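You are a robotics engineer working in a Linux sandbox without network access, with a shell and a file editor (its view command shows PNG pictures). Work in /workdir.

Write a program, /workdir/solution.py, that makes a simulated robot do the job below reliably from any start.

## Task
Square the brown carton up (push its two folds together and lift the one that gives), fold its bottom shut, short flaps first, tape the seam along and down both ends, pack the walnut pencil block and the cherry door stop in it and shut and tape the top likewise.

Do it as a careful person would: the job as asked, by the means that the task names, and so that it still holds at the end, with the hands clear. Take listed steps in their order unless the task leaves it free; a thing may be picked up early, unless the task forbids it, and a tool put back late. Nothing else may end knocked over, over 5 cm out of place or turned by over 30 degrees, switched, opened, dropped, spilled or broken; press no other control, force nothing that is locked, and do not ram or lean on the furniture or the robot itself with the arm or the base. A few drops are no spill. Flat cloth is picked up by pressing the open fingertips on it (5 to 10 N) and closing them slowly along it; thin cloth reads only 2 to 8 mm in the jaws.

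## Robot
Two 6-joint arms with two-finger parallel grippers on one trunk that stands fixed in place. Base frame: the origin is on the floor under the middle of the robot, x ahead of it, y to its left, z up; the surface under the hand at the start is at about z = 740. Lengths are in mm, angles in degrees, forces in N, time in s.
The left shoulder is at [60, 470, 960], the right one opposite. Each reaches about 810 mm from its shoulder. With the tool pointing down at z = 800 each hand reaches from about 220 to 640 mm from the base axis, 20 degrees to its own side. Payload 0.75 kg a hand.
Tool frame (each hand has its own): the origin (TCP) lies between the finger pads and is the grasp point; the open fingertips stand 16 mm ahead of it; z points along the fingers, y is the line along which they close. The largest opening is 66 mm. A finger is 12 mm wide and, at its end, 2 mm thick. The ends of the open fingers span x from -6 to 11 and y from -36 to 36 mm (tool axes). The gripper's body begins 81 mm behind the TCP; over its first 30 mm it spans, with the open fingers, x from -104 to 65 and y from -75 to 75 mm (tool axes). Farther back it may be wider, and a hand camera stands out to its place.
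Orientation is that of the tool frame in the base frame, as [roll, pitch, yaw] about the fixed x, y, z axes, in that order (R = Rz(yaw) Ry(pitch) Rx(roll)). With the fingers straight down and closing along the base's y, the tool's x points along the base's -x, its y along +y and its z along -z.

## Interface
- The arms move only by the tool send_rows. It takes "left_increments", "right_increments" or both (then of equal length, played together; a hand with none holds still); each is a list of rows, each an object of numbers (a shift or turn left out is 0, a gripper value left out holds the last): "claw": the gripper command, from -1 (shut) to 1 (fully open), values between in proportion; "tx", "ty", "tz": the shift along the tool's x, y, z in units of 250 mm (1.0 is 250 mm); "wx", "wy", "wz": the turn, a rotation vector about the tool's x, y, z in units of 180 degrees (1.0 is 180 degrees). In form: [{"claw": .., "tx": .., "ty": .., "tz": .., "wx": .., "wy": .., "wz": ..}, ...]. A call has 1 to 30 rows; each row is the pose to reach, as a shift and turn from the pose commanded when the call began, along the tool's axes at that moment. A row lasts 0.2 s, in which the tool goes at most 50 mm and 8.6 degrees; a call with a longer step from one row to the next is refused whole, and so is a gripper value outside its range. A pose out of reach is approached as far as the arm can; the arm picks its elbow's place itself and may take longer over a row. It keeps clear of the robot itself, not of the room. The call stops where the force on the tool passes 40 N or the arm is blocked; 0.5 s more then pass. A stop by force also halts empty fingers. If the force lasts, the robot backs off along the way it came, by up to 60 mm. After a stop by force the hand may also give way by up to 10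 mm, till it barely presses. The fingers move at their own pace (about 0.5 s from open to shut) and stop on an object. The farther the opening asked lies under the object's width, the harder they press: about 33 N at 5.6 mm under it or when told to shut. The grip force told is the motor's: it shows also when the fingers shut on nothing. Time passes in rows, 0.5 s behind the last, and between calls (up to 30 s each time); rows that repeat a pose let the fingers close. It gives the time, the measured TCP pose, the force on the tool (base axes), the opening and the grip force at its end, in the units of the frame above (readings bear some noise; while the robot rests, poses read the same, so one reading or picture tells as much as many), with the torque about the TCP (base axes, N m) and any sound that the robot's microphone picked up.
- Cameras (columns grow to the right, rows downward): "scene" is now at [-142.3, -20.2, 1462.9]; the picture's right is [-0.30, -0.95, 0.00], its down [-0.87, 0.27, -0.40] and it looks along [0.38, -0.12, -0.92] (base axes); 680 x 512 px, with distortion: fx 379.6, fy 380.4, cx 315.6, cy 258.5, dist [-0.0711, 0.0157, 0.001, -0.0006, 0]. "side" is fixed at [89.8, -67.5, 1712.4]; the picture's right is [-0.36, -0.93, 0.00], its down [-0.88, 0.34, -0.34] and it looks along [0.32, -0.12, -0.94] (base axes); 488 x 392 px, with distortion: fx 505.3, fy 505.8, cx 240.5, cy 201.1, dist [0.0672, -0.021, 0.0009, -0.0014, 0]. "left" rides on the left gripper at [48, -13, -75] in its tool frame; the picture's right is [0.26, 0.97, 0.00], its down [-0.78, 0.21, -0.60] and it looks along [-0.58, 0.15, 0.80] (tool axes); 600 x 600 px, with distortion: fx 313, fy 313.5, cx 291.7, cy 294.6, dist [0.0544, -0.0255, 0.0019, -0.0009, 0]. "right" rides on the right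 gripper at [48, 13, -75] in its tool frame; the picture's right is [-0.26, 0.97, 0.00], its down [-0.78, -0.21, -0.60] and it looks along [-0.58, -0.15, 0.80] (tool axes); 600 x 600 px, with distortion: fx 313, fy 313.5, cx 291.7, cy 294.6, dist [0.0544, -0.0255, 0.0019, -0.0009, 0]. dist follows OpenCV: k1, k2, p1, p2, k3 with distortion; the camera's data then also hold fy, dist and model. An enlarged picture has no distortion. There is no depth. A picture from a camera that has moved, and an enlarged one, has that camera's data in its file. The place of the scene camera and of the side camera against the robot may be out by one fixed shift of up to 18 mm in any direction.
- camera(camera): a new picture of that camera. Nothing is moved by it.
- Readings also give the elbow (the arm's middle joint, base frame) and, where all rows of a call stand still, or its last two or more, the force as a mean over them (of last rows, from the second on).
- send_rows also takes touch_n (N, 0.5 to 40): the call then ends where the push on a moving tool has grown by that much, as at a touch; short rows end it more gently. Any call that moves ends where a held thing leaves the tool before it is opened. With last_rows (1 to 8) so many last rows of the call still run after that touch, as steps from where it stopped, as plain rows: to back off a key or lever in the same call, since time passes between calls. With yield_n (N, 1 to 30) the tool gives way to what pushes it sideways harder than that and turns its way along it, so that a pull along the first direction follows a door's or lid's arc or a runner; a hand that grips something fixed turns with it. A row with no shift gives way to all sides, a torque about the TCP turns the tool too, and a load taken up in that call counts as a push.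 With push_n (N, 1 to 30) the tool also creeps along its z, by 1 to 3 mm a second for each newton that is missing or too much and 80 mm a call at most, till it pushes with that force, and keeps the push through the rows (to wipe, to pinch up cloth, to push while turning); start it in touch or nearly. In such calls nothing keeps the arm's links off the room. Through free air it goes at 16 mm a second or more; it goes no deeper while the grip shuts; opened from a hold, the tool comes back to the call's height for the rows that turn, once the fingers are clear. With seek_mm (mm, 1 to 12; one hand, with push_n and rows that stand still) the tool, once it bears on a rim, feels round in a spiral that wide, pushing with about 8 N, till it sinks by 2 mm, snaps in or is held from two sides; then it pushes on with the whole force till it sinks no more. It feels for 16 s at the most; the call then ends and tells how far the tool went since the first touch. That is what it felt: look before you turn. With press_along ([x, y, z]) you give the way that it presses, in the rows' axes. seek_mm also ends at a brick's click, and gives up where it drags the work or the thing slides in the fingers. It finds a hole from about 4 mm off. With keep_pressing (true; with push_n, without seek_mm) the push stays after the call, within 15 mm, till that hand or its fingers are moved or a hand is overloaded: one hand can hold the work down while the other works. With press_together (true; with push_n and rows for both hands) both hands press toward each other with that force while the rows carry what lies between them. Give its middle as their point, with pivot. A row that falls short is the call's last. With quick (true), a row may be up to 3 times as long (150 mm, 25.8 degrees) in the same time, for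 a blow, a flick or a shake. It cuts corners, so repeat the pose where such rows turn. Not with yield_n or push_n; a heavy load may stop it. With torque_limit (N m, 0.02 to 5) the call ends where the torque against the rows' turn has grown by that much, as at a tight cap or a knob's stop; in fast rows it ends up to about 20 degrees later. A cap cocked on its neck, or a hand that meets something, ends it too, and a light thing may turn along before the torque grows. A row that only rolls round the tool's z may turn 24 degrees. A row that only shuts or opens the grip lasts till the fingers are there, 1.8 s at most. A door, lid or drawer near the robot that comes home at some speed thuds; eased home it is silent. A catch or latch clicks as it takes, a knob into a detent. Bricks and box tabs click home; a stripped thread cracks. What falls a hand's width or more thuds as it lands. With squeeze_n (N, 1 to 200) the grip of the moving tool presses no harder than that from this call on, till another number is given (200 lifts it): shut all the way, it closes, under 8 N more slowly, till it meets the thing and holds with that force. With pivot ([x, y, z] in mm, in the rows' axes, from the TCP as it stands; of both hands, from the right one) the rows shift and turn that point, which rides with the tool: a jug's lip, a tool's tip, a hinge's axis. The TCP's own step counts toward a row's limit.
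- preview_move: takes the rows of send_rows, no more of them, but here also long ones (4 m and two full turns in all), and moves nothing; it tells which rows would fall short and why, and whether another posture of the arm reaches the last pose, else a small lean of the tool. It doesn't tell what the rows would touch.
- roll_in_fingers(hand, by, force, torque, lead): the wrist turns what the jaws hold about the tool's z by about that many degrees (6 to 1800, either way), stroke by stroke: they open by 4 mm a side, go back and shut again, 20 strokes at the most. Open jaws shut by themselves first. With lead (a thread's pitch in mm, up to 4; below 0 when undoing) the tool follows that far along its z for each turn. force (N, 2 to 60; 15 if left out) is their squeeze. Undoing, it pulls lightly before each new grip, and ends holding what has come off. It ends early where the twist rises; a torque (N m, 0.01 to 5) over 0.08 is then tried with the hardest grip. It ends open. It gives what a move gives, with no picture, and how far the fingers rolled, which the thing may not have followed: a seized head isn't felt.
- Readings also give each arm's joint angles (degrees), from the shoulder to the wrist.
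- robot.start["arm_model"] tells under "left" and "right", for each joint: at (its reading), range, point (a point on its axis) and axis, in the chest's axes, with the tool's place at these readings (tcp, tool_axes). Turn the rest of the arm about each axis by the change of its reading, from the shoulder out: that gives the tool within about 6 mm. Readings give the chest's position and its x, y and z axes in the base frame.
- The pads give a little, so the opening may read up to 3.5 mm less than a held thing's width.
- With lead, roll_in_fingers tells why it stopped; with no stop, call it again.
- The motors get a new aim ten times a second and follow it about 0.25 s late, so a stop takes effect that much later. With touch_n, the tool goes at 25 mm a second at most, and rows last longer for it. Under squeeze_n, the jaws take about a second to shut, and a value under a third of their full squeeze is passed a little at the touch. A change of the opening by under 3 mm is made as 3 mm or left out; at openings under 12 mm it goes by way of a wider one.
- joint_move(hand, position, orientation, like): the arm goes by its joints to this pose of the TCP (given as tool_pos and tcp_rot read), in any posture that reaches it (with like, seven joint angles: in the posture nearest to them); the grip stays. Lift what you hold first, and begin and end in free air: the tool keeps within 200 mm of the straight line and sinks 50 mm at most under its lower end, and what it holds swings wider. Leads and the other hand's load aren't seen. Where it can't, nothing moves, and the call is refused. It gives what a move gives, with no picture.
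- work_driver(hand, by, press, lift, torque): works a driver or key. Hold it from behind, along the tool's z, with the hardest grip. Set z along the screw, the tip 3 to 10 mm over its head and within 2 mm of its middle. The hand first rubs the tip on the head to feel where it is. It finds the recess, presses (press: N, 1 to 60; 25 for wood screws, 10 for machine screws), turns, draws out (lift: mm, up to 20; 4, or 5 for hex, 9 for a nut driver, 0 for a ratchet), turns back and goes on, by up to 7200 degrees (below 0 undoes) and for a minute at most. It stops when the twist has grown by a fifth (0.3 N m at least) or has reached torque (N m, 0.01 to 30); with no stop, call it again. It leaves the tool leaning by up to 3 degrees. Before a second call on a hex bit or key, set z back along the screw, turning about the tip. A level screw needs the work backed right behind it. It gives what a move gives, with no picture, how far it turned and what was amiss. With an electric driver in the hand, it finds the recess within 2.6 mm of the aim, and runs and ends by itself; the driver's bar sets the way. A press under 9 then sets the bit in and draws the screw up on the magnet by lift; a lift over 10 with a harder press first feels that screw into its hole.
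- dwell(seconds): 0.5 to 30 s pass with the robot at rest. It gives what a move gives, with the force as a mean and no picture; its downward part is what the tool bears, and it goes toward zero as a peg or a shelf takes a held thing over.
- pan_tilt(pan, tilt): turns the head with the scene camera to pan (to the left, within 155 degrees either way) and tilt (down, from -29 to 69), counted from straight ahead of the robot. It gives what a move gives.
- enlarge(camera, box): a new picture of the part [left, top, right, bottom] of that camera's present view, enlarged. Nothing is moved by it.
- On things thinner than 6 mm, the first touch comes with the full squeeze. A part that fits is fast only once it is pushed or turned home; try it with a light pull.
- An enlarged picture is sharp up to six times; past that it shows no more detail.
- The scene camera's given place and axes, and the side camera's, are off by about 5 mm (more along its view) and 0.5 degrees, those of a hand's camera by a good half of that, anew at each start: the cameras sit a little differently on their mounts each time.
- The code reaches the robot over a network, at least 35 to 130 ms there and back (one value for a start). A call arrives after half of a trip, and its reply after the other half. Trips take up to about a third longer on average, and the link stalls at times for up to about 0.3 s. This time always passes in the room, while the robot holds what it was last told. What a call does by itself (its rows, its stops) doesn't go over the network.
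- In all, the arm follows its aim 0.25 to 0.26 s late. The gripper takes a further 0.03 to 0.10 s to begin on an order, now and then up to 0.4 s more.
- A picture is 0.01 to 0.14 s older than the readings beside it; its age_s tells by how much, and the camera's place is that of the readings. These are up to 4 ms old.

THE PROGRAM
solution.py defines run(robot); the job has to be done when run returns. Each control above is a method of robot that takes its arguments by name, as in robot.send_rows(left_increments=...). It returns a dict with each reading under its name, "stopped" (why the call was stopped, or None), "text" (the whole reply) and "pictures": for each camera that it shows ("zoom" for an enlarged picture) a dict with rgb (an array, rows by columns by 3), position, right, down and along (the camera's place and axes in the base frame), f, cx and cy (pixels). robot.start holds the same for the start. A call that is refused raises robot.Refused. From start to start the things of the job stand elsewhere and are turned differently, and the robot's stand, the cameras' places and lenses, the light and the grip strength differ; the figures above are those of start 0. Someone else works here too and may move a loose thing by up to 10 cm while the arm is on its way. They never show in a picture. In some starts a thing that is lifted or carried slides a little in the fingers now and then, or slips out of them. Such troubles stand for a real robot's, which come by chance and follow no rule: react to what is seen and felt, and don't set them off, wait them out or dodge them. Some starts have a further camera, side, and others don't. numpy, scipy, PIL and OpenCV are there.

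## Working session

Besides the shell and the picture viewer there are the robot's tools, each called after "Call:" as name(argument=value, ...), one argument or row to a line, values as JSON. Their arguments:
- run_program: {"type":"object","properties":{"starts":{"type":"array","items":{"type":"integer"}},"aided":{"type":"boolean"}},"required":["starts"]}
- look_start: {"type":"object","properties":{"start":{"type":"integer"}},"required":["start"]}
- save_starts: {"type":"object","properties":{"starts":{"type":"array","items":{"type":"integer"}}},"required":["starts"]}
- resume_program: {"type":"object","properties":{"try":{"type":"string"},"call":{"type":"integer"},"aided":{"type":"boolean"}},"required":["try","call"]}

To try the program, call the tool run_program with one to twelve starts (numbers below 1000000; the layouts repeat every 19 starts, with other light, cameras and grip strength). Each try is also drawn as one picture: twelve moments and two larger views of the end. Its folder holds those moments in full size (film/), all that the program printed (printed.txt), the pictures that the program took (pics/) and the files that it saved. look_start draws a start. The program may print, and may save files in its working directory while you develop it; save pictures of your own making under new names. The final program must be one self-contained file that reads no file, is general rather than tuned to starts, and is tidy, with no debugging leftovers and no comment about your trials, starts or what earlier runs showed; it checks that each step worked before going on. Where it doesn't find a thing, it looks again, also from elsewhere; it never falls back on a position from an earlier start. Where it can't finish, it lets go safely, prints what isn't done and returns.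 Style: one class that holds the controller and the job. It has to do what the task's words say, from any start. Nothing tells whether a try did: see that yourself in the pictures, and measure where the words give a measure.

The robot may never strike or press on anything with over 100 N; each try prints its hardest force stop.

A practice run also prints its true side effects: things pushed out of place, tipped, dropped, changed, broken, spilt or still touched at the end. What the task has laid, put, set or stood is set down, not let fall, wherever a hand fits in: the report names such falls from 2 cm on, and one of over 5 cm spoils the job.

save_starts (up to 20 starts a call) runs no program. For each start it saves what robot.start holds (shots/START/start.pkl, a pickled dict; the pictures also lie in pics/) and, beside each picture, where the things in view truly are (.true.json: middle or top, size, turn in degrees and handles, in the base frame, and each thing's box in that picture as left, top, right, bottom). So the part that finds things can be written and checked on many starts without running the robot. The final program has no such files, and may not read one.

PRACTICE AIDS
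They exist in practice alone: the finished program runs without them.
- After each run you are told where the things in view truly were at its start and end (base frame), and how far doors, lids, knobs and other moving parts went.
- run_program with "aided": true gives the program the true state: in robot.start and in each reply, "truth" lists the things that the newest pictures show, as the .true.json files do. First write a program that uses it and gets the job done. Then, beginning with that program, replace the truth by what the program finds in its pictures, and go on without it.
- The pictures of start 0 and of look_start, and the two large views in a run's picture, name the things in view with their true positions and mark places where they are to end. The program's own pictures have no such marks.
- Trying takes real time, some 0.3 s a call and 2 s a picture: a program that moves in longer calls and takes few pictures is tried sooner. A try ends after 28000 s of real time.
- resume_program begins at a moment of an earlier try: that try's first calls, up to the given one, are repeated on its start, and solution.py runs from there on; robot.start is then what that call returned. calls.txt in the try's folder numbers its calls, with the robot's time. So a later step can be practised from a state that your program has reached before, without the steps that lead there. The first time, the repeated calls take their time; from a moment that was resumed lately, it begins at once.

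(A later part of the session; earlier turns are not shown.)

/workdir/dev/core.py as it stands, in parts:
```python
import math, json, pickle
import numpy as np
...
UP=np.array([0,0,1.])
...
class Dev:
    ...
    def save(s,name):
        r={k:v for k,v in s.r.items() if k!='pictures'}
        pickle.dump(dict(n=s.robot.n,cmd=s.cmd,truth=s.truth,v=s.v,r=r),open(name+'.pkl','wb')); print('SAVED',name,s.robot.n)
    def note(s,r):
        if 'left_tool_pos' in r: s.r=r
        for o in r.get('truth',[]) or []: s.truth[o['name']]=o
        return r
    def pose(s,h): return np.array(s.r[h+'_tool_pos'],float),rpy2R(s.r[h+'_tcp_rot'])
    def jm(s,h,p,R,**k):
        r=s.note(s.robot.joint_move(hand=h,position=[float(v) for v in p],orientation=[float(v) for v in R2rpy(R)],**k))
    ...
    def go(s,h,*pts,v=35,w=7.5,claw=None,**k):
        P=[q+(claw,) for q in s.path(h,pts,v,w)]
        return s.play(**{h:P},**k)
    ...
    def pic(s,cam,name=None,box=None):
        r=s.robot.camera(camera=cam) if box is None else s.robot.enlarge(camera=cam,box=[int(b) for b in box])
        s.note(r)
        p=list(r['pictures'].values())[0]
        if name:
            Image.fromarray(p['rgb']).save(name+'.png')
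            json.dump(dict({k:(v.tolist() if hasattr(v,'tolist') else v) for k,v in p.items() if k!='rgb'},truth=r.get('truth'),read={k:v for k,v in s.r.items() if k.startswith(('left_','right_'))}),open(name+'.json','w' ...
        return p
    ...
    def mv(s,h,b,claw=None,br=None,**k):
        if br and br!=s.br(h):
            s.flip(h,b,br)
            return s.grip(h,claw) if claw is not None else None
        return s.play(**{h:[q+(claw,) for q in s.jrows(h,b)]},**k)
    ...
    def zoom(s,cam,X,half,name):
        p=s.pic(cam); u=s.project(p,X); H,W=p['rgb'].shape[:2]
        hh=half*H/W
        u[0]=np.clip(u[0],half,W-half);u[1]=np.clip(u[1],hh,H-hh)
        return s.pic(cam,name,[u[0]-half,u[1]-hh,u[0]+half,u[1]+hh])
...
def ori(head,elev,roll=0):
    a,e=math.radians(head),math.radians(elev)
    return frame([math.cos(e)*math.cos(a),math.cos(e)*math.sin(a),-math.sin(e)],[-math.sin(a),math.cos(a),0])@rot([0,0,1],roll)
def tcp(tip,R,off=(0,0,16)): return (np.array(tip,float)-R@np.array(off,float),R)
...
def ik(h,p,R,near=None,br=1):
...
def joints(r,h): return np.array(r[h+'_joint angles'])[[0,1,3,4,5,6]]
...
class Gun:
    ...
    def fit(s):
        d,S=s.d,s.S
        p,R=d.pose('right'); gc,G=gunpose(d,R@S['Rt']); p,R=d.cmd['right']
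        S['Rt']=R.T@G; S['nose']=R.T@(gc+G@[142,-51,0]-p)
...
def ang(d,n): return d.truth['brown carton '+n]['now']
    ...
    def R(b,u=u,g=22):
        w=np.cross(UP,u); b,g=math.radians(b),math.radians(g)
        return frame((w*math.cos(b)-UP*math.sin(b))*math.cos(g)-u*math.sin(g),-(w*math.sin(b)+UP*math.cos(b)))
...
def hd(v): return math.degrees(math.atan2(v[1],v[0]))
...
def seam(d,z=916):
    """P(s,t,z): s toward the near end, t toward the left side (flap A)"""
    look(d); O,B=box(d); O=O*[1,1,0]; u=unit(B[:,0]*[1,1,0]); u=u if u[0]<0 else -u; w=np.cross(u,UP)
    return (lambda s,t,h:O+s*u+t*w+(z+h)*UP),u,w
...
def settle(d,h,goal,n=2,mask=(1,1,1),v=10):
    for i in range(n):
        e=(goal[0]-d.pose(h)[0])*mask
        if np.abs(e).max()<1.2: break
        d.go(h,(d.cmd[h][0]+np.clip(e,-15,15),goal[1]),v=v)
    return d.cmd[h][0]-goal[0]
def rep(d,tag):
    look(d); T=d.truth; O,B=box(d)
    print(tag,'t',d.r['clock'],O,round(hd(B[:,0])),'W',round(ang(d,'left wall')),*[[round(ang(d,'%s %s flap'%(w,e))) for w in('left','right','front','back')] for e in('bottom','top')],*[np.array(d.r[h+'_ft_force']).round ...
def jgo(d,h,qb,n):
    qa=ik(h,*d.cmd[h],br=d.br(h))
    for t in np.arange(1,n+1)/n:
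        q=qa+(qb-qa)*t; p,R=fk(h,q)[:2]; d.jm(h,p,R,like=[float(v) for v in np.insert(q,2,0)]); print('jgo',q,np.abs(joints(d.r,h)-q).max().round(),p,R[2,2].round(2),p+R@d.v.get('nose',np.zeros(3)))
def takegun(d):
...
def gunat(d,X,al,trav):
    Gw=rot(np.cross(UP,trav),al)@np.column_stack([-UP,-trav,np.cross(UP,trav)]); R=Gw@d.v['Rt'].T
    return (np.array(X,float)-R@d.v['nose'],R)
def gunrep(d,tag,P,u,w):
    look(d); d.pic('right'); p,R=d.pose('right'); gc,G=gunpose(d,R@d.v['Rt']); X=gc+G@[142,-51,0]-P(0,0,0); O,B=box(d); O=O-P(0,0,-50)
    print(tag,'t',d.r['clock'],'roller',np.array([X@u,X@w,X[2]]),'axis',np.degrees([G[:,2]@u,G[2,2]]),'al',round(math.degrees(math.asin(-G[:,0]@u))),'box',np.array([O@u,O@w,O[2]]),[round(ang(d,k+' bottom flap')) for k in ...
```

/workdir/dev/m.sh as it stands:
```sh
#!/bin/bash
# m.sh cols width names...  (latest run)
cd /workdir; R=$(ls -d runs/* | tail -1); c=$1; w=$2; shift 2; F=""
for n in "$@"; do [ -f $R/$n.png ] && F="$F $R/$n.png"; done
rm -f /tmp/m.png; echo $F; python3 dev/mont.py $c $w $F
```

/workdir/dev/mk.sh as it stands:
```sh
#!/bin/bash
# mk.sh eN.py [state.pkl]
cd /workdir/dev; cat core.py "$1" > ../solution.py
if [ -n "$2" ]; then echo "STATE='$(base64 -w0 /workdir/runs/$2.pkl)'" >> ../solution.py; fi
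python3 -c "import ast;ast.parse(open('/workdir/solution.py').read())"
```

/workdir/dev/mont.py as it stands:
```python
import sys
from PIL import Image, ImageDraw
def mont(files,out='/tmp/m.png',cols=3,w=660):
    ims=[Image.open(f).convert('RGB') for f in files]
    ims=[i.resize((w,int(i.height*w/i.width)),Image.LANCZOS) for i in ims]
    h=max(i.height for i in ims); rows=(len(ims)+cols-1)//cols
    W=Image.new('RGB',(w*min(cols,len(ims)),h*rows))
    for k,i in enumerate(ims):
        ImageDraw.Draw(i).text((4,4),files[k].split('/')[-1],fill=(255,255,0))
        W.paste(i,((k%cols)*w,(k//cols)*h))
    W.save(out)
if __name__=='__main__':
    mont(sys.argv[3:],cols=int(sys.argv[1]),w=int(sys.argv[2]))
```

View /tmp/m.png

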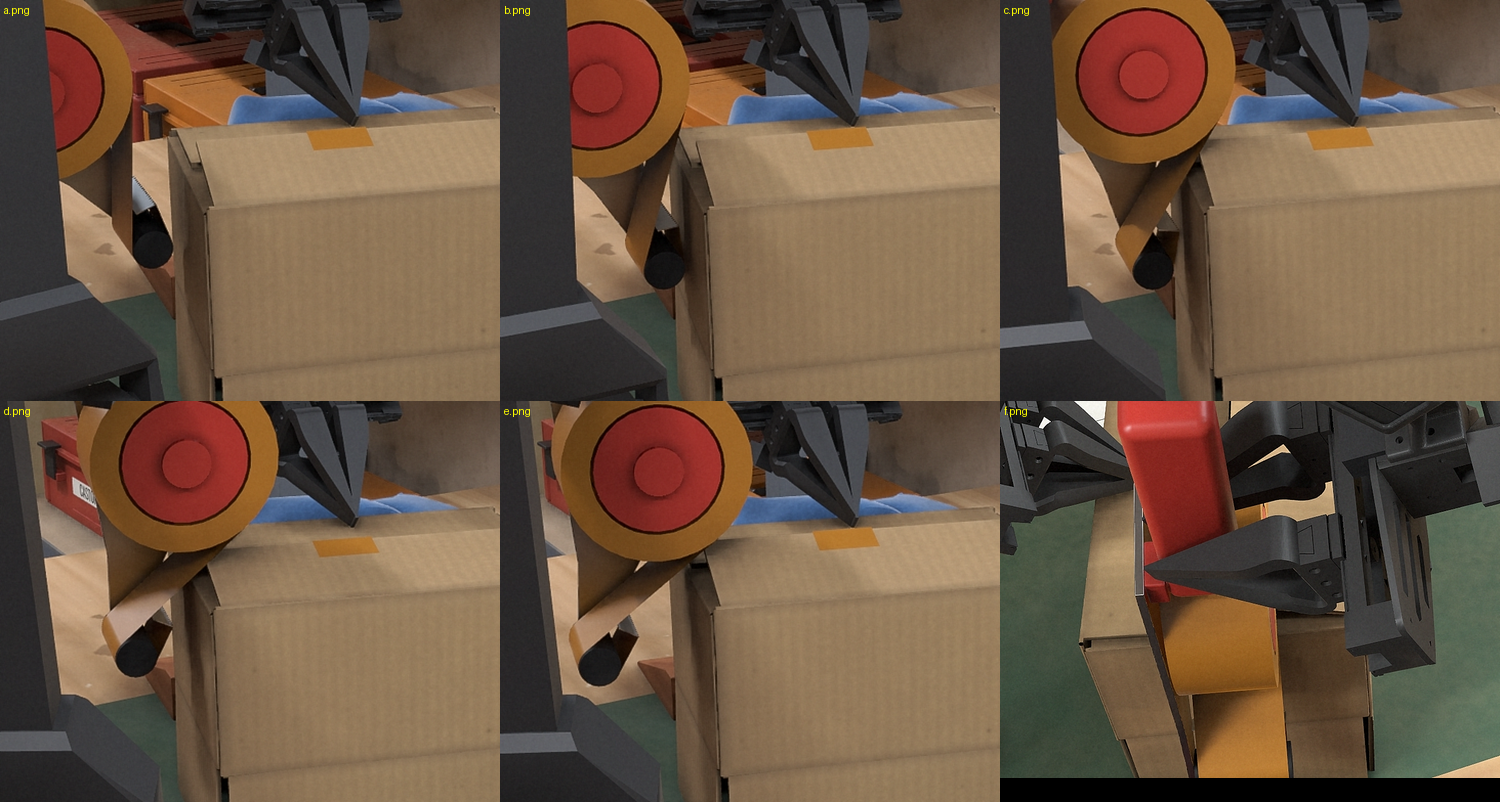

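```bash
cd /workdir; tail -62 runs/047_start15/calls.txt | cut -c1-200 | head -30; ls runs/00[1-4]*/*.png | head -30; ls runs/044_start15/*.png; cat runs/044_start15/printed.txt
```

```text
360 415.3 s send_rows
361 415.4 s camera
362 415.5 s camera
363 415.6 s camera
364 415.7 s camera
365 415.8 s camera
366 415.9 s camera
367 418.5 s send_rows
368 418.6 s camera
369 418.7 s camera
370 418.8 s camera
371 422.1 s send_rows
372 422.1 s camera
373 422.3 s camera
374 422.4 s camera
375 426.0 s send_rows
376 427.0 s send_rows
377 429.2 s send_rows
378 429.3 s camera
379 429.4 s camera
380 429.5 s camera
381 436.2 s send_rows
382 439.0 s send_rows
383 439.2 s camera
384 439.4 s camera
385 439.5 s camera
386 443.7 s send_rows
387 443.8 s camera
388 443.9 s camera
389 444.0 s camera
runs/002_start4/a_scene.png
runs/002_start4/carton_zoom.png
runs/002_start4/film.png
runs/002_start4/gun_zoom.png
runs/002_start4/leaf_zoom.png
runs/003_start14/film.png
runs/003_start14/g_all.png
runs/003_start14/g_front.png
runs/003_start14/g_left.png
runs/003_start14/g_right.png
runs/003_start14/g_right2.png
runs/003_start14/g_top.png
runs/004_start14/a.png
runs/004_start14/b.png
runs/004_start14/b_l.png
runs/004_start14/b_r.png
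runs/004_start14/c_r.png
runs/004_start14/d20.png
runs/004_start14/d60.png
runs/004_start14/film.png
runs/044_start15/c.png
runs/044_start15/d.png
runs/044_start15/e.png
runs/044_start15/f.png
runs/044_start15/film.png
held t 395.1 [418.5 -78.  866. ] -16 W 90 [90, 90, 90, 90] [-1, 0, 7, -5] [-5.  6. 20.] [ 6.  3. -6.] [-1. -5. 22.] [  7.   0. -27.] 21.7
SAVED wall 355
-118 t 397.3 roller [-120.8    1.2  -49.9] axis [1.5 0.2] al -1 box [0. 0. 0.] [90, 90] F [-5.4  3.4 -5. ] [ 5.7  3.4 19.5] [] 
-106 t 399.1 roller [-120.1   -2.6  -49.5] axis [2.3 0.1] al 1 box [0. 0. 0.] [90, 90] F [-7.3  3.6 -5.2] [ 5.8  4.2 19.6] [] 
-15 t 401.1 roller [-121.2   -7.   -34.8] axis [0.8 1. ] al 1 box [0. 0. 0.] [90, 90] F [-2.8  0.4 -6.5] [ 6.7  3.6 19. ] [] 
5 t 402.9 roller [-121.7   -5.9  -15.4] axis [0.5 1. ] al 0 box [-0.1 -0.5  0. ] [90, 90] F [-2.7  0.4 -7.3] [ 6.6  4.2 18.7] [] 
edge t 406.8 roller [-111.7   -1.3    8.7] axis [ 2.4 -0.9] al 11 box [-0.1 -0.5  0. ] [90, 90] F [-6.   3.4 -3. ] [ 4.9  3.6 20.4] [] 
-60 t 409.4 roller [-67.8   4.7  14.1] axis [ 2.3 -2. ] al 11 box [-0.3 -1.   0. ] [90, 90] F [-3.8  2.9  1.6] [ 5.1  2.1 19.2] [] 
-10 t 412.1 roller [-15.9   5.3  14.2] axis [ 0.8 -1.9] al 10 box [-0.3 -1.   0. ] [90, 90] F [-3.6  3.2 -1.6] [ 5.5  2.5 19.9] [] 
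SAVED mid 389
```

```bash
cd /workdir; python3 dev/mont.py 2 760 runs/002_start4/leaf_zoom.png runs/044_start15/e.png runs/044_start15/f.png runs/046_start15/film/*11*.png; ls runs/046_start15/film; ls runs/046_start15/pics | tail -22 | tr '\n' ' '
```

```text
00_338s.png
01_358s.png
02_377s.png
03_389s.png
04_389s.png
05_396s.png
06_398s.png
07_398s.png
08_402s.png
09_411s.png
10_415s.png
11_416s.png
400_right.json 400_right.png 402_scene.json 402_scene.png 403_side.json 403_side.png 404_right.json 404_right.png 408_scene.json 408_scene.png 409_side.json 409_side.png 410_right.json 410_right.png 413_scene.json 413_scene.png 414_side.json 414_side.png 415_right.json 415_right.png 416_left.json 416_left.png 
```

View /tmp/m.png

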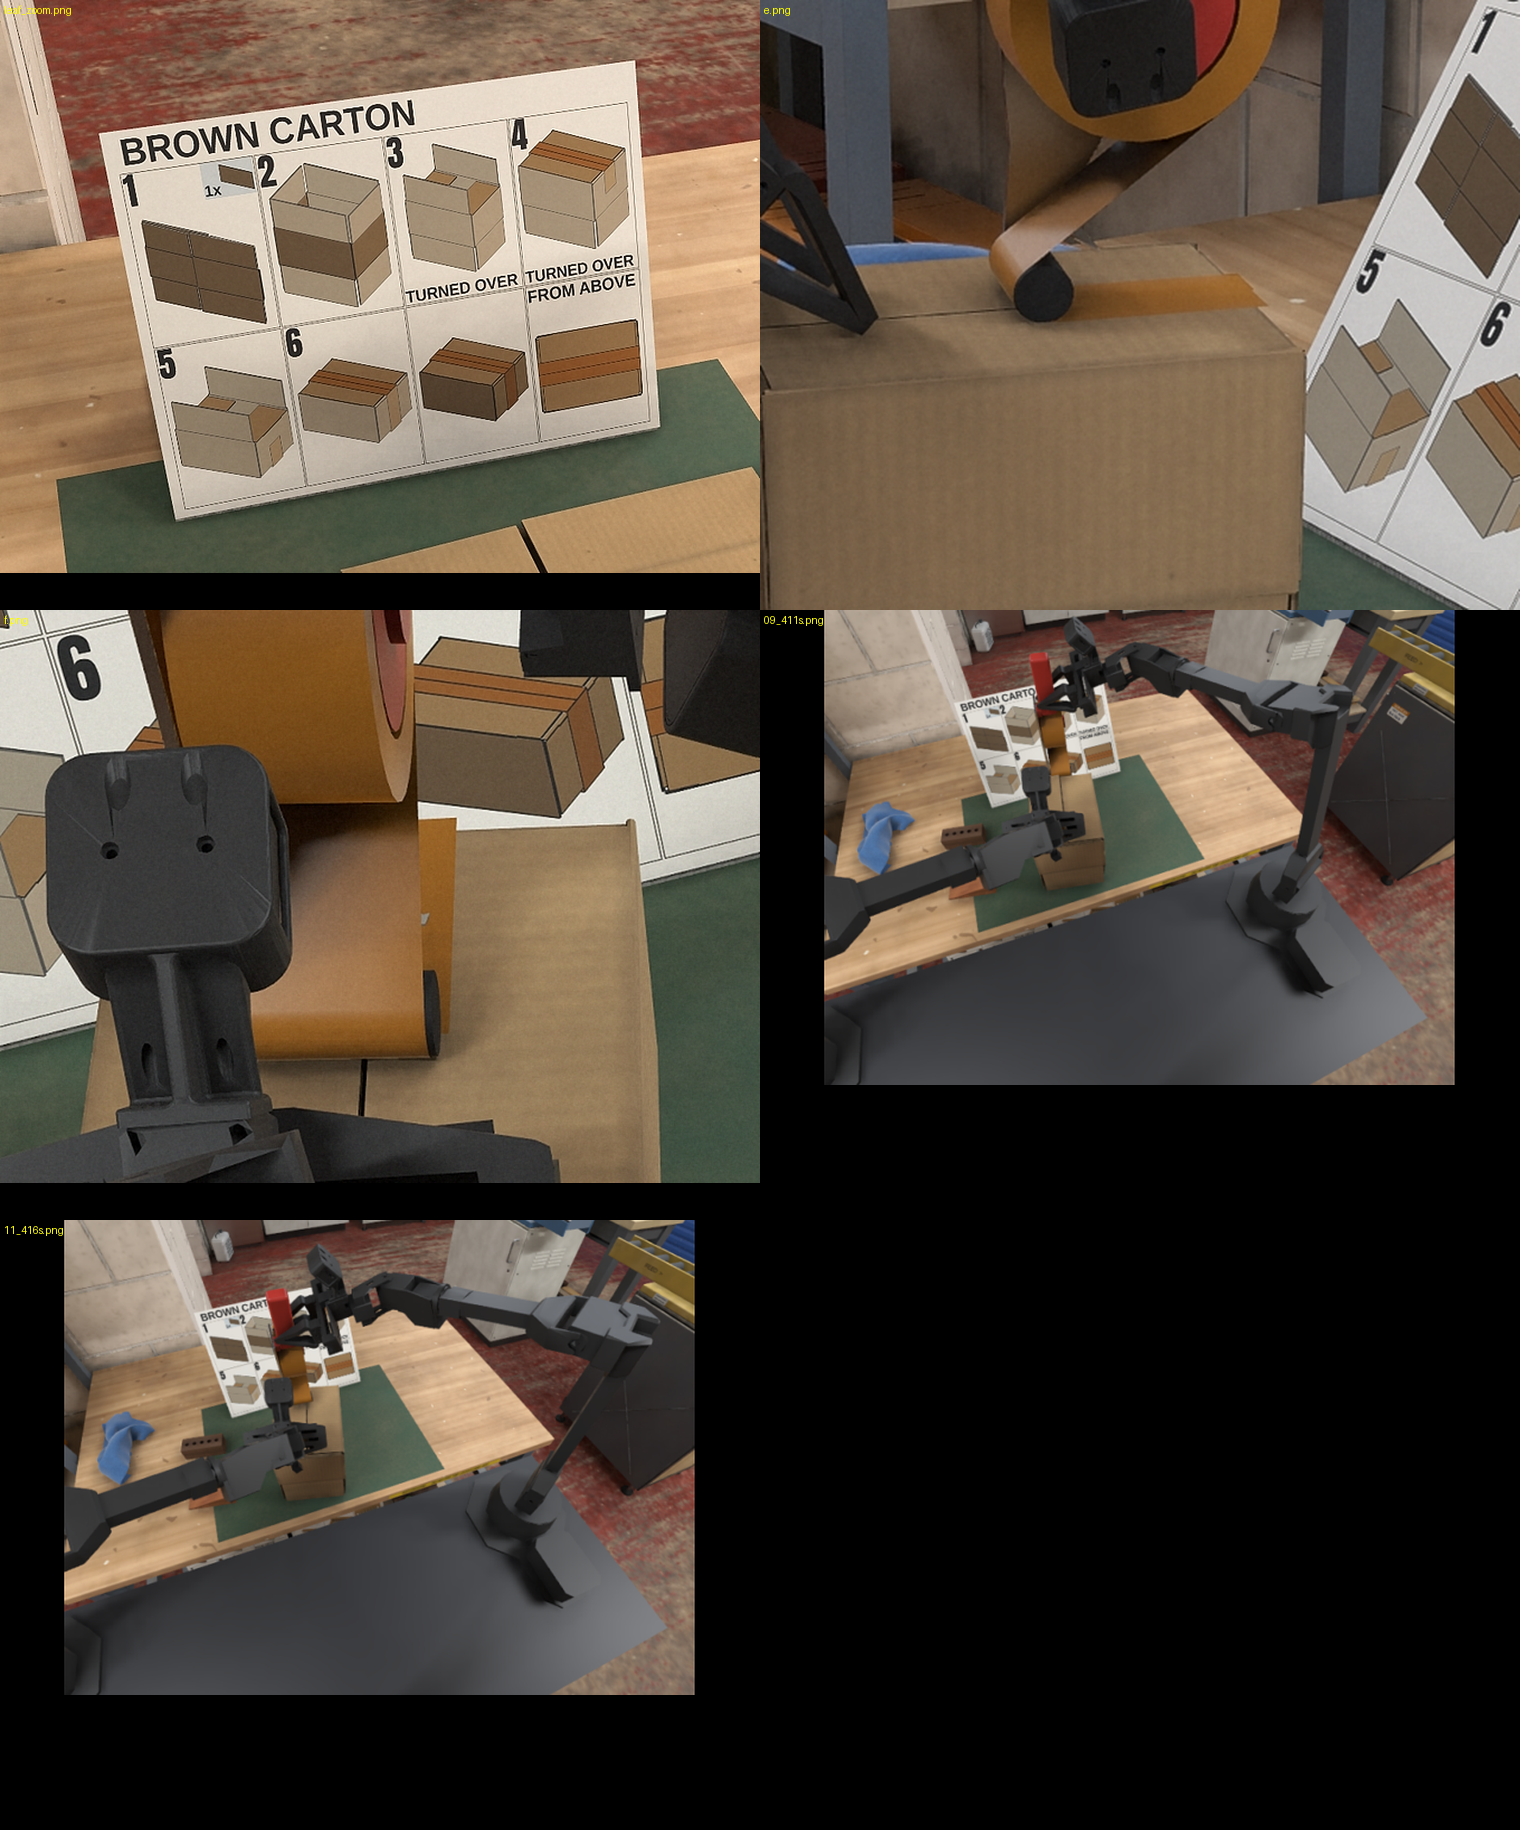

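```bash
cd /workdir/dev; cat > e32.py <<'E'
def run(robot):
    d=Dev(robot); d.note(d.robot.pan_tilt(pan=-20,tilt=55)); P,u,w=seam(d); oL=(11,0,16); RL=ori(hd(-u),45)
    d.go('right',d.cmd['right'][0]-UP*4,v=5)
    d.go('left',d.cmd['left'][0]+UP*50+w*25,d.cmd['left'][0]+UP*100+w*20,v=12); rep(d,'off')
    d.go('left',tcp(P(70,0,85),RL,oL),claw=1); e=settle(d,'left',d.cmd['left']); d.go('left',tcp(P(70,0,-22)+e,RL,oL),v=8); rep(d,'held'); d.pic('left','a')
    d.go('right',d.cmd['right'][0]+UP*65-w*20,v=8); d.go('right',d.cmd['right'][0]-w*130); rep(d,'off'); d.save('held')
    if min(ang(d,'front bottom flap'),ang(d,'back bottom flap'))<88: return
    takegun(d); P,u,w=seam(d)
    q=gunat(d,P(-170,-130,30),0,u); jgo(d,'right',ik('right',*q,br=-1),6); gunrep(d,'up',P,u,w); Gun(d).fit(); d.go('right',gunat(d,P(-150,0,10),0,u),gunat(d,P(-145,0,-35),0,u),v=15); gunrep(d,'at',P,u,w); d.save('wall')
    G=lambda s,z,al=0:gunat(d,P(s,0,z),al,u); R=lambda t:gunrep(d,t,P,u,w)
    for s in(-118,-106): d.go('right',G(s,-35),v=4); R(s)
    for z in(-15,5): d.go('right',G(-107,z),v=5); R(z)
    d.go('right',G(-107,14,3),G(-102,17,6),G(-95,14,10),v=4); R('edge')
    for s in(-60,-10,30): d.go('right',G(s,9,10),v=6); R(s)
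    d.zoom('side',P(-50,0,0),70,'b'); d.save('mid')
E
python3 - <<'E'
s=open('core.py').read()
s=s.replace("d.r['text'][d.r['text'].find('sound'):][:60] if 'sound' in d.r['text'] else '')","d.v.pop('heard',''))")
s=s.replace("        if 'left_tool_pos' in r: s.r=r\n","        if 'left_tool_pos' in r: s.r=r\n        for l in r.get('text','').splitlines():\n            if l.startswith('heard') and 'pictures' in r and not r['pictures']: s.v['heard']=s.v.get('heard','')+l[6:]\n            elif l.startswith('heard') and 'pictures' not in r: s.v['heard']=s.v.get('heard','')+l[6:]\n")
s=s.replace("; print('jgo',q,np.abs(joints(d.r,h)-q).max().round(),p,R[2,2].round(2),p+R@d.v.get('nose',np.zeros(3)))","")
s=s.replace("import math, json, pickle","import math, json, pickle, warnings\nwarnings.simplefilter('ignore')")
open('core.py','w').write(s)
E
./mk.sh e32.py 040_start15/AB; python3 dry.py 15 '('
```

```text
dry ok
```

Call:
resume_program(
  try="040_start15",
  call=277,
  aided=true,
)

```text
start 15: the program ran to its end; ended at 406 s after 78 calls; force stops 0; side effects: order back bottom is still touched; order front bottom is still touched; order gun is still touched; picture: runs/048_start15/film.png
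truly, at the start (base frame, mm): brown carton middle [445.0, -130.0, 742.0], turned -90.0 degrees; walnut pencil block middle [553.0, 168.0, 759.0], turned -99.0 degrees; brown carton inside top [400.0, -130.0, 818.0], turned -90.0 degrees; cherry door stop middle [381.0, 168.0, 757.0], turned 78.0 degrees; brown carton left bottom flap middle [360.0, -100.0, 748.0], turned to 0.0 degrees (shut 90.0, open 0.0); brown carton front bottom flap middle [356.0, -130.0, 742.0], turned to 0.0 degrees (shut 90.0, open 0.0); brown carton left wall middle [445.0, -100.0, 748.0], turned to 2.0 degrees (shut 90.0, open 0.0); brown carton back bottom flap middle [356.0, -280.0, 751.0], turned to 0.0 degrees (shut 90.0, open 0.0); brown carton back wall middle [445.0, -280.0, 751.0], turned to 178.0 degrees (shut 90.0, open 0.0); brown carton right bottom flap middle [360.0, -310.0, 744.0], turned to -0.0 degrees (shut 90.0, open 0.0); brown carton left top flap middle [530.0, -100.0, 748.0], turned to 0.0 degrees (shut 90.0, open 0.0); brown carton front top flap middle [534.0, -130.0, 742.0], turned to 0.0 degrees (shut 90.0, open 0.0); brown carton right wall middle [445.0, -310.0, 744.0], turned to 2.0 degrees (shut 90.0, open 0.0); brown carton back top flap middle [534.0, -280.0, 751.0], turned to 0.0 degrees (shut 90.0, open 0.0); red tape gun middle [465.0, -480.0, 769.0], turned 0.0 degrees; carton leaflet middle [745.0, -130.0, 873.0], turned -90.0 degrees
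truly, at the end (base frame, mm): brown carton middle [407.0, -138.0, 866.0], turned -24.0 degrees; walnut pencil block middle [553.0, 168.0, 759.0], turned -99.0 degrees; brown carton inside top [437.0, -68.0, 911.0], turned -24.0 degrees; cherry door stop middle [385.0, 168.0, 757.0], turned 80.0 degrees; brown carton left bottom flap middle [373.0, -38.0, 913.0], turned to 90.0 degrees (shut 90.0, open 0.0); brown carton back bottom flap middle [448.0, -30.0, 917.0], turned to 90.3 degrees (shut 90.0, open 0.0); red tape gun middle [427.0, -54.0, 1088.0], turned -17.0 degrees; brown carton left wall middle [337.0, -24.0, 866.0], turned to 91.9 degrees (shut 90.0, open 0.0); brown carton front bottom flap middle [422.0, -103.0, 916.0], turned to 90.3 degrees (shut 90.0, open 0.0); brown carton back wall middle [464.0, 5.0, 866.0], turned to 88.1 degrees (shut 90.0, open 0.0); brown carton right bottom flap middle [498.0, -95.0, 913.0], turned to 90.0 degrees (shut 90.0, open 0.0); brown carton left top flap middle [337.0, -23.0, 781.0], turned to -1.2 degrees (shut 90.0, open 0.0); brown carton back top flap middle [465.0, 7.0, 778.0], turned to -3.3 degrees (shut 90.0, open 0.0); brown carton right wall middle [533.0, -109.0, 866.0], turned to 91.9 degrees (shut 90.0, open 0.0); brown carton front top flap middle [409.0, -133.0, 777.0], turned to 8.4 degrees (shut 90.0, open 0.0); brown carton right top flap middle [533.0, -109.0, 781.0], turned to 0.0 degrees (shut 90.0, open 0.0)
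truly, parts that move: brown carton left bottom flap turns from 90 (shut) to 0 (open) degrees: 0 at the start, 0 to 90 on the way, 90 at the end; brown carton front bottom flap turns from 90 (shut) to 0 (open) degrees: 0 at the start, 0 to 90.3 on the way, 90.3 at the end; brown carton left wall turns from 90 (shut) to 0 (open) degrees: 2 at the start, 2 to 92.1 on the way, 91.9 at the end; brown carton back bottom flap turns from 90 (shut) to 0 (open) degrees: 0 at the start, 0 to 90.3 on the way, 90.3 at the end; brown carton back wall turns from 90 (shut) to 0 (open) degrees: 178 at the start, 87.9 to 178 on the way, 88.1 at the end; brown carton right bottom flap turns from 90 (shut) to 0 (open) degrees: -0 at the start, -0 to 90 on the way, 90 at the end; brown carton left top flap turns from 90 (shut) to 0 (open) degrees: 0 at the start, -1.2 to 0 on the way, -1.2 at the end; brown carton front top flap turns from 90 (shut) to 0 (open) degrees: 0 at the start, 0 to 8.8 on the way, 8.4 at the end
off t 342.7 [436.5 -62.  866. ] -24 W 92 [90, 90, 90, 52] [-1, 0, 6, 0] [ 1. -1. -2.] [3. 1. 9.] [  1.   2. -28.] [ 7.  4. 16.] 0.0
held t 348.7 [436.5 -63.  866. ] -24 W 92 [90, 90, 90, 90] [-1, 0, 6, -1] [-6.  9. 19.] [-1. -4. 11.] [ 3.  1. 16.] [ 7.  3. 15.] 0.0
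off t 353.1 [435. -67. 866.] -24 W 92 [90, 90, 90, 90] [-1, 0, 9, -4] [-3.  4. 18.] [ 2.  1. -0.] [ 1. -3. 16.] [ 2.  0. -1.] 0.0
SAVED held 294
skew 12 [ -4.4  24.3 120.7   0.   35.  163.6]
gun r t 367.9 p [ 409.2 -497.5  763.6] dp [2.8 5.1 2.9] dR [ 0.9 -0.5 -0.8] F [1.0, -0.2, 3.1] w 24.2
raised roller [ 491.9 -414.3  792.9] axis [53.  19.4] al -19 F [1.6, 0.1, -7.0] [-0.03, -0.06, -0.01] 
up t 383.1 roller [-151.4  -90.6   -7.9] axis [-5.6 -9.8] al -5 box [0. 0. 0.] [90, 90] F [-2.   1.1 -6.2] [ 2.8  1.7 15.6] [] 
at t 386.6 roller [-151.1    4.3  -13.9] axis [-1.5 -1.2] al 4 box [0. 0. 0.] [90, 90] F [ 0.3  0.4 -2.1] [ 2.7  0.8 15.8] [] 
SAVED wall 321
-118 t 389.0 roller [-123.6    4.6  -35.3] axis [-1.5 -0. ] al 3 box [0. 0. 0.] [90, 90] F [-5.   4.8 -5.6] [ 2.4  1.2 15.2] [] 
-106 t 390.7 roller [-121.2    3.5  -34. ] axis [-0.2 -0. ] al 4 box [0. 0. 0.] [90, 90] F [-6.3  4.7 -4.3] [ 2.9  1.6 16.6] [] 
-15 t 392.6 roller [-122.3    4.   -20.2] axis [1.9 0.1] al 4 box [0. 0. 0.] [90, 90] F [-1.7  1.2 -6.6] [ 3.7  2.7 16. ] [] 
5 t 394.3 roller [-119.5    4.1    0.5] axis [0.7 0. ] al 3 box [0. 0. 0.] [90, 90] F [-2.2  1.  -6.9] [ 2.2  0.9 16.8] [] 
edge t 398.6 roller [-96.   11.5  19.2] axis [ 0.6 -1. ] al 13 box [0. 0. 0.] [90, 90] F [-4.1  4.5 -3. ] [ 3.1  2.4 16.4] [] 
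-60 t 400.8 roller [-58.7  10.3  17.3] axis [-0.7 -1. ] al 13 box [0. 0. 0.] [90, 90] F [-3.2  3.9 -3.8] [ 3.   1.2 16.2] [] 
-10 t 403.5 roller [-10.5  10.3  21.1] axis [-1.4 -1.1] al 13 box [0. 0. 0.] [90, 90] F [-1.7  4.3 -4.5] [ 3.   2.2 16.3] [] 
30 t 405.8 roller [28.9 10.6 22.1] axis [-1.4 -1.1] al 13 box [0. 0. 0.] [90, 90] F [-3.3  4.9 -4. ] [ 3.2  1.3 14.9] [] 
SAVED mid 355
```

```bash
cd /workdir; dev/m.sh 2 600 a b
```

```text
runs/048_start15/a.png runs/048_start15/b.png
```

View /tmp/m.png

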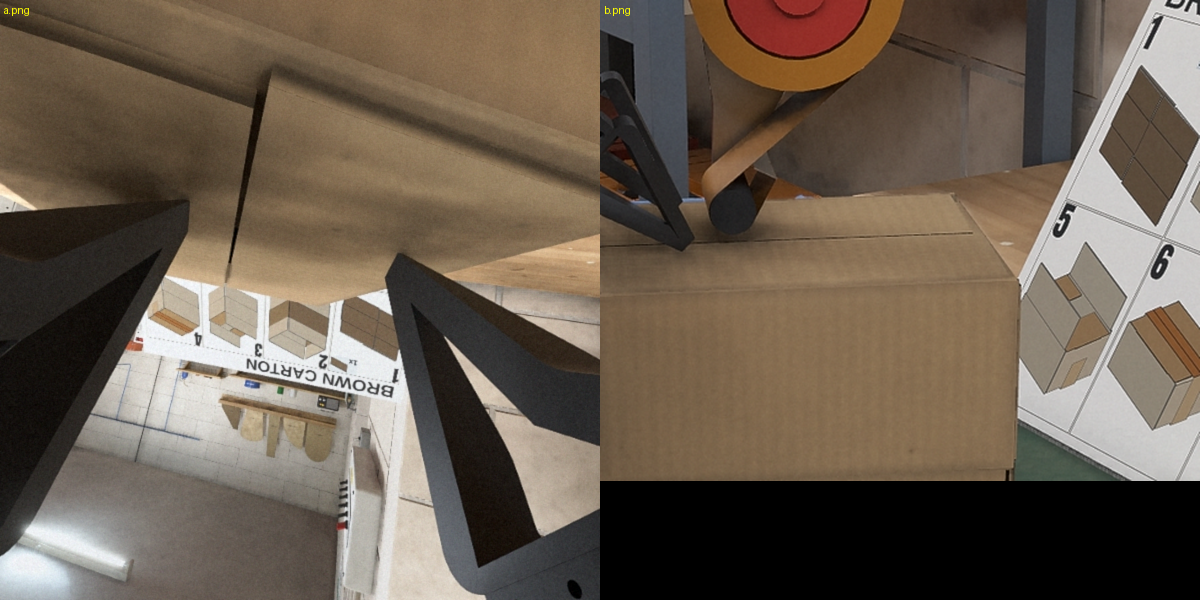

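```bash
cd /workdir/dev; python3 - <<'E'
s=open('core.py').read()
a=s.index("            if l.startswith('heard') and 'pictures' in r"); b=s.index("        for o in r.get('truth'")
s=s[:a]+"            if l.startswith('heard'): s.v['heard']=s.v.get('heard','')+l[6:]+('*' if r.get('pictures') else '')\n"+s[b:]
open('core.py','w').write(s)
E
cat > e33.py <<'E'
def run(robot):
    d=Dev(robot); P,u,w=seam(d); oL=(11,0,16)
    G=lambda s,z,al=0,t=-5:gunat(d,P(s,t,z),al,u); R=lambda t:gunrep(d,t,P,u,w)
    d.go('right',G(-140,-72),v=8)
    for s in(-112,-100): d.go('right',G(s,-72),v=4); R(s)
    for z in(-50,-30,-10): d.go('right',G(-102,z),v=5); R(z)
    d.go('right',G(-100,3,3),G(-92,3,6),G(-85,-3,10),v=4); R('edge')
    for s,z in((-60,-3),(-20,-6),(25,-6)): d.go('right',G(s,z,10,-10),v=6); R(s)
    d.zoom('side',P(-50,0,0),70,'a'); d.save('mid')
    RL=ori(hd(-w)+15,38)
    d.go('left',d.cmd['left'][0]+UP*70+u*10,d.cmd['left'][0]+UP*100+w*90,v=15); R('left off'); d.mv('left',tcp(P(10,56,40),RL,oL),claw=-1); e=settle(d,'left',d.cmd['left'])
    d.go('left',tcp(P(10,56,-22)+e,RL,oL),v=8); R('left on'); d.zoom('side',P(0,0,0),70,'b'); d.save('side')
    for s,al in((60,15),(80,25),(95,35),(100,45)): d.go('right',G(s,-6,al,-10),v=6,w=2.5); R(s)
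    d.zoom('side',P(50,0,0),70,'c'); d.save('top')
E
./mk.sh e33.py 048_start15/wall; python3 dry.py 15 '('
```

```text
dry ok
```

Call:
resume_program(
  try="048_start15",
  call=321,
  aided=true,
)

```text
start 15: the program ran to its end; ended at 433 s after 71 calls; force stops 0; side effects: order back bottom is still touched; order gun is still touched; picture: runs/049_start15/film.png
truly, at the start (base frame, mm): brown carton middle [445.0, -130.0, 742.0], turned -90.0 degrees; walnut pencil block middle [553.0, 168.0, 759.0], turned -99.0 degrees; brown carton inside top [400.0, -130.0, 818.0], turned -90.0 degrees; cherry door stop middle [381.0, 168.0, 757.0], turned 78.0 degrees; brown carton left bottom flap middle [360.0, -100.0, 748.0], turned to 0.0 degrees (shut 90.0, open 0.0); brown carton front bottom flap middle [356.0, -130.0, 742.0], turned to 0.0 degrees (shut 90.0, open 0.0); brown carton left wall middle [445.0, -100.0, 748.0], turned to 2.0 degrees (shut 90.0, open 0.0); brown carton back bottom flap middle [356.0, -280.0, 751.0], turned to 0.0 degrees (shut 90.0, open 0.0); brown carton back wall middle [445.0, -280.0, 751.0], turned to 178.0 degrees (shut 90.0, open 0.0); brown carton right bottom flap middle [360.0, -310.0, 744.0], turned to -0.0 degrees (shut 90.0, open 0.0); brown carton left top flap middle [530.0, -100.0, 748.0], turned to 0.0 degrees (shut 90.0, open 0.0); brown carton front top flap middle [534.0, -130.0, 742.0], turned to 0.0 degrees (shut 90.0, open 0.0); brown carton right wall middle [445.0, -310.0, 744.0], turned to 2.0 degrees (shut 90.0, open 0.0); brown carton back top flap middle [534.0, -280.0, 751.0], turned to 0.0 degrees (shut 90.0, open 0.0); red tape gun middle [465.0, -480.0, 769.0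], turned 0.0 degrees; carton leaflet middle [745.0, -130.0, 873.0], turned -90.0 degrees
truly, at the end (base frame, mm): brown carton middle [408.0, -129.0, 866.0], turned -23.0 degrees; walnut pencil block middle [553.0, 168.0, 759.0], turned -99.0 degrees; brown carton inside top [438.0, -58.0, 911.0], turned -23.0 degrees; cherry door stop middle [385.0, 168.0, 757.0], turned 80.0 degrees; brown carton back bottom flap middle [448.0, -21.0, 917.0], turned to 90.3 degrees (shut 90.0, open 0.0); brown carton back wall middle [463.0, 15.0, 866.0], turned to 88.1 degrees (shut 90.0, open 0.0); red tape gun middle [247.0, 12.0, 1070.0], turned -12.0 degrees; brown carton left bottom flap middle [373.0, -29.0, 913.0], turned to 90.0 degrees (shut 90.0, open 0.0); brown carton right bottom flap middle [498.0, -85.0, 913.0], turned to 90.0 degrees (shut 90.0, open 0.0); brown carton front bottom flap middle [423.0, -94.0, 917.0], turned to 90.3 degrees (shut 90.0, open 0.0); brown carton left wall middle [337.0, -15.0, 866.0], turned to 91.9 degrees (shut 90.0, open 0.0); brown carton right wall middle [534.0, -99.0, 866.0], turned to 91.9 degrees (shut 90.0, open 0.0); brown carton left top flap middle [336.0, -15.0, 782.0], turned to -1.1 degrees (shut 90.0, open 0.0); brown carton right top flap middle [534.0, -99.0, 782.0], turned to 0.0 degrees (shut 90.0, open 0.0); brown carton front top flap middle [408.0, -127.0, 778.0], turned to 2.3 degrees (shut 90.0, open 0.0); carton leaflet middle [745.0, -130.0, 873.0], turned -90.0 degrees
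truly, parts that move: brown carton left bottom flap turns from 90 (shut) to 0 (open) degrees: 0 at the start, 0 to 90 on the way, 90 at the end; brown carton front bottom flap turns from 90 (shut) to 0 (open) degrees: 0 at the start, 0 to 90.3 on the way, 90.3 at the end; brown carton left wall turns from 90 (shut) to 0 (open) degrees: 2 at the start, 2 to 92.1 on the way, 91.9 at the end; brown carton back bottom flap turns from 90 (shut) to 0 (open) degrees: 0 at the start, 0 to 90.3 on the way, 90.3 at the end; brown carton back wall turns from 90 (shut) to 0 (open) degrees: 178 at the start, 87.9 to 178 on the way, 88.1 at the end; brown carton right bottom flap turns from 90 (shut) to 0 (open) degrees: -0 at the start, -0 to 90 on the way, 90 at the end; brown carton left top flap turns from 90 (shut) to 0 (open) degrees: 0 at the start, -1.2 to 0 on the way, -1.1 at the end; brown carton front top flap turns from 90 (shut) to 0 (open) degrees: 0 at the start, 0 to 8.8 on the way, 2.3 at the end
-112 t 390.8 roller [-120.4   -1.8  -70.6] axis [ 0.9 -0.1] al 3 box [0. 0. 0.] [90, 90] F [-5.   3.6 -5.6] [ 3.   1.5 16.8] [] 
-100 t 392.6 roller [-120.4   -2.3  -69.7] axis [ 1.5 -0.9] al 5 box [0. 0. 0.] [90, 90] F [-6.2  3.3 -4.9] [ 3.1  1.9 16.2] [] 
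-50 t 394.5 roller [-120.5   -2.5  -54.9] axis [-1.2 -1.1] al 5 box [0. 0. 0.] [90, 90] F [-2.8  0.2 -7.3] [ 2.6  1.8 15.8] [] 
-30 t 396.2 roller [-121.8    2.1  -36.9] axis [ 2.2 -1.9] al 5 box [0. 0. 0.] [90, 90] F [-3.5  0.4 -7.6] [ 3.2  1.2 16.1] [] 
-10 t 397.9 roller [-120.     3.5  -15.4] axis [ 1.  -1.9] al 4 box [0. 0. 0.] [90, 90] F [-1.7  1.2 -6.2] [ 3.   0.8 15.9] [] 
edge t 402.7 roller [-93.5  13.5  14. ] axis [ 0.  -4.1] al 15 box [0. 0. 0.] [90, 90] F [-4.2  4.2 -0.6] [ 1.5  2.  15.4] []  rip
-60 t 404.6 roller [-68.4   8.6  14.9] axis [-1.1 -4. ] al 15 box [0. 0. 0.] [90, 90] F [-3.8  3.9 -0.8] [ 2.9  1.4 16.7] []  rip
-20 t 406.9 roller [-29.3   8.6  14.9] axis [-1.8 -4.1] al 16 box [0. 0. 0.] [90, 90] F [-3.6  2.8 -0.4] [ 3.4  1.7 16.4] []  rip
25 t 409.4 roller [19.4  8.5 15. ] axis [-2.3 -4. ] al 15 box [0. 0. 0.] [90, 90] F [-1.7  4.  -1.9] [ 3.8  2.4 15.9] [] 
SAVED mid 362
left off t 413.1 roller [21.5 11.2 15.2] axis [ 1. -5.] al 15 box [3.3 8.9 0. ] [90, 90] F [-2.   3.3 -2. ] [-2.8 -2.  -0.4] [] 
left on t 420.2 roller [21.8 10.7 15.2] axis [-0.  -4.9] al 15 box [3.3 8.9 0. ] [90, 90] F [-1.8  2.7 -1.8] [-0.7 -0.4  9.5] [] 
SAVED side 374
60 t 423.5 roller [61.3  8.4 14.5] axis [-1.6 -4.1] al 20 box [3.3 8.9 0. ] [90, 90] F [-1.6  4.7 -2.8] [-0.6 -0.5 10.9] [] 
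80 t 426.6 roller [96.  11.  16.5] axis [-2. -5.] al 28 box [3.3 8.9 0. ] [90, 90] F [-0.3  3.3 -3.7] [ 0.5  0.7 10.8] []  snap
95 t 429.6 roller [123.5  16.   24.3] axis [-4.9 -6. ] al 37 box [3.3 8.9 0. ] [90, 90] F [-0.5 -0.2 -2.4] [-0.3 -0.3 11. ] [] 
100 t 432.1 roller [136.2  18.3  20.7] axis [-5.9 -6. ] al 46 box [3.3 8.9 0. ] [90, 90] F [-0.7 -0.  -1.6] [-0.5  0.2 10.8] [] 
SAVED top 392
```

```bash
cd /workdir; dev/m.sh 3 520 a b c
```

```text
runs/049_start15/a.png runs/049_start15/b.png runs/049_start15/c.png
```

View /tmp/m.png

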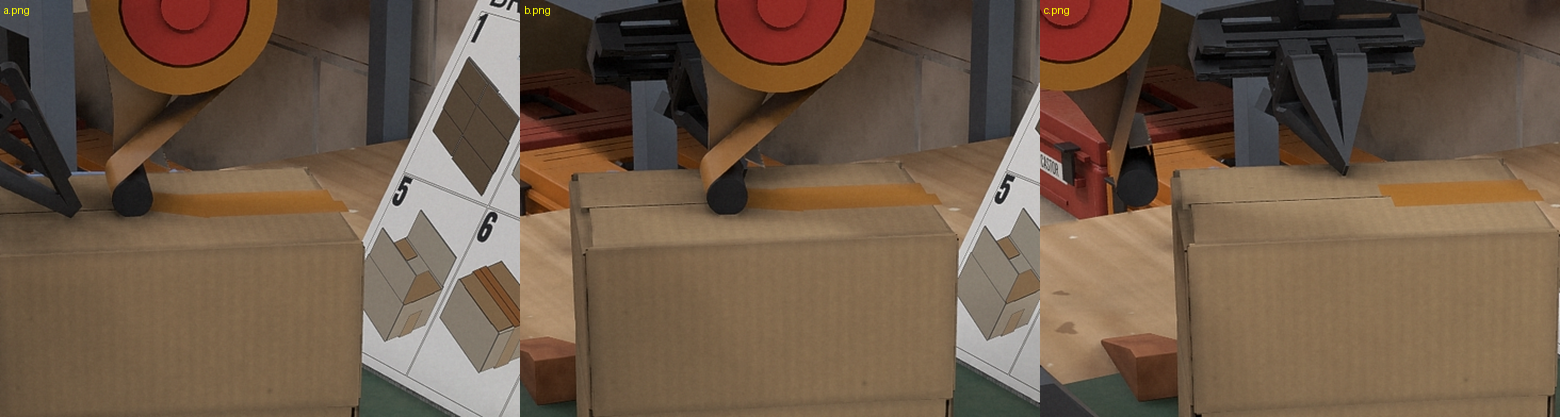

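```bash
cd /workdir/dev; cat > e34.py <<'E'
def run(robot):
    d=Dev(robot); P,u,w=seam(d); oL=(11,0,16); d.pic('right'); Gun(d).fit()
    G=lambda s,z,al=0,t=-3:gunat(d,P(s,t,z),al,u); R=lambda t:gunrep(d,t,P,u,w)
    d.go('right',G(-140,-55),v=8); R('at')
    for s in(-100,-82): d.go('right',G(s,-55),v=4); R(s)
    for z in(-30,-10): d.go('right',G(-84,z),v=5); R(z)
    d.go('right',G(-88,12,3),G(-88,12,6),G(-85,-3,8),v=4); R('edge')
    for s,z in((-50,-5),(-15,-5),(25,-5)): d.go('right',G(s,z,8,-8),v=6); R(s)
    d.zoom('side',P(-50,0,0),70,'a'); d.save('mid')
    RL=ori(hd(-w)+15,38)
    d.go('left',d.cmd['left'][0]+UP*70+u*10,d.cmd['left'][0]+UP*100+w*90,v=15); d.mv('left',tcp(P(10,56,40),RL,oL),claw=-1); e=settle(d,'left',d.cmd['left'])
    d.go('left',tcp(P(10,56,-30)+e,RL,oL),v=8); R('left on'); d.save('side'); P,u,w=seam(d)
    for s,al in((60,15),(80,25),(85,40)): d.go('right',G(s,-8,al,-8),v=6,w=2.5); R(s)
    d.zoom('side',P(50,0,0),70,'b'); d.save('top')
    for s,z in((90,-20),(88,-40),(88,-65)): d.go('right',G(s,z,48,-8),v=5,w=2.5); R(s)
    d.zoom('side',P(50,0,0),70,'c'); d.save('down')
    for s in(140,180,230): d.go('right',G(s,-50,48,-8),v=8,w=2.5); R(s)
    d.zoom('side',P(50,0,0),70,'d'); d.go('right',d.cmd['right'][0]-w*100+UP*40); d.zoom('scene',P(50,0,0),70,'e'); d.save('away')
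    d.go('left',tcp(P(10,56,50),RL,oL),tcp(P(-75,120,30),RL,oL),tcp(P(-75,110,-25),RL,oL)); d.go('left',tcp(P(-65,-10,-25),RL,oL),v=10); d.zoom('side',P(-50,-50,0),90,'f')
E
./mk.sh e34.py 048_start15/wall; python3 dry.py 15 '('
```

```text
140 t 386.6 roller [-151.2    4.3  -14. ] axis [-1.5 -1.2] al 4 box [0. 0. 0.] [90, 90] F [0. 0. 0.] [0. 0. 0.] [] 
180 t 386.6 roller [-151.2    4.3  -14. ] axis [-1.5 -1.2] al 4 box [0. 0. 0.] [90, 90] F [0. 0. 0.] [0. 0. 0.] [] 
230 t 386.6 roller [-151.2    4.3  -14. ] axis [-1.5 -1.2] al 4 box [0. 0. 0.] [90, 90] F [0. 0. 0.] [0. 0. 0.] [] 
SAVED away 415
LIMIT left [552.4  19.5 964.5] None

    d.go('left',tcp(P(10,56,50),RL,oL),tcp(P(-75,120,30),RL,oL),tcp(P(-75,110,-25),RL,oL)); d.go('left',tcp(P(-65,-10,-25),RL,oL),v=10); d.zoom('side',P(-50,-50,0),90,'f')
    ~~~~^^^^^^^^^^^^^^^^^^^^^^^^^^^^^^^^^^^^^^^^^^^^^^^^^^^^^^^^^^^^^^^^^^^^^^^^^^^^^^^^^^
  File "/workdir/solution.py", line 106, in go
    return s.play(**{h:P},**k)
           ~~~~~~^^^^^^^^^^^^^
  File "/workdir/solution.py", line 66, in play
    if not s.check(h,paths[h]): raise RuntimeError('limit')
                                ^^^^^^^^^^^^^^^^^^^^^^^^^^^
RuntimeError: limit
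```

```bash
cd /workdir/dev; python3 - <<'E'
s=open('e34.py').read()
a=s.index("    d.go('left',tcp(P(10,56,50),RL,oL),tcp(P(-75")
s=s[:a]+"    RL=ori(-55,30); d.go('left',tcp(P(10,66,50),RL,oL),tcp(P(-70,120,30),RL,oL),tcp(P(-70,110,-15),RL,oL)); d.go('left',tcp(P(-55,-10,-15),RL,oL),v=10); d.zoom('side',P(-50,-50,0),90,'f')\n"
open('e34.py','w').write(s)
E
./mk.sh e34.py 048_start15/wall; python3 dry.py 15 '('
```

```text
3  -14. ] axis [-1.5 -1.2] al 4 box [0. 0. 0.] [90, 90] F [0. 0. 0.] [0. 0. 0.] [] 
180 t 386.6 roller [-151.2    4.3  -14. ] axis [-1.5 -1.2] al 4 box [0. 0. 0.] [90, 90] F [0. 0. 0.] [0. 0. 0.] [] 
230 t 386.6 roller [-151.2    4.3  -14. ] axis [-1.5 -1.2] al 4 box [0. 0. 0.] [90, 90] F [0. 0. 0.] [0. 0. 0.] [] 
SAVED away 415
LIMIT left [447.3   4.9 983.5] [ 48.3  21.2  95.4  58.5   6.8 -61.6]

    RL=ori(-55,30); d.go('left',tcp(P(10,66,50),RL,oL),tcp(P(-70,120,30),RL,oL),tcp(P(-70,110,-15),RL,oL)); d.go('left',tcp(P(-55,-10,-15),RL,oL),v=10); d.zoom('side',P(-50,-50,0),90,'f')
                    ~~~~^^^^^^^^^^^^^^^^^^^^^^^^^^^^^^^^^^^^^^^^^^^^^^^^^^^^^^^^^^^^^^^^^^^^^^^^^^^^^^^^^^
  File "/workdir/solution.py", line 106, in go
    return s.play(**{h:P},**k)
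           ~~~~~~^^^^^^^^^^^^^
  File "/workdir/solution.py", line 66, in play
    if not s.check(h,paths[h]): raise RuntimeError('limit')
                                ^^^^^^^^^^^^^^^^^^^^^^^^^^^
RuntimeError: limit
```

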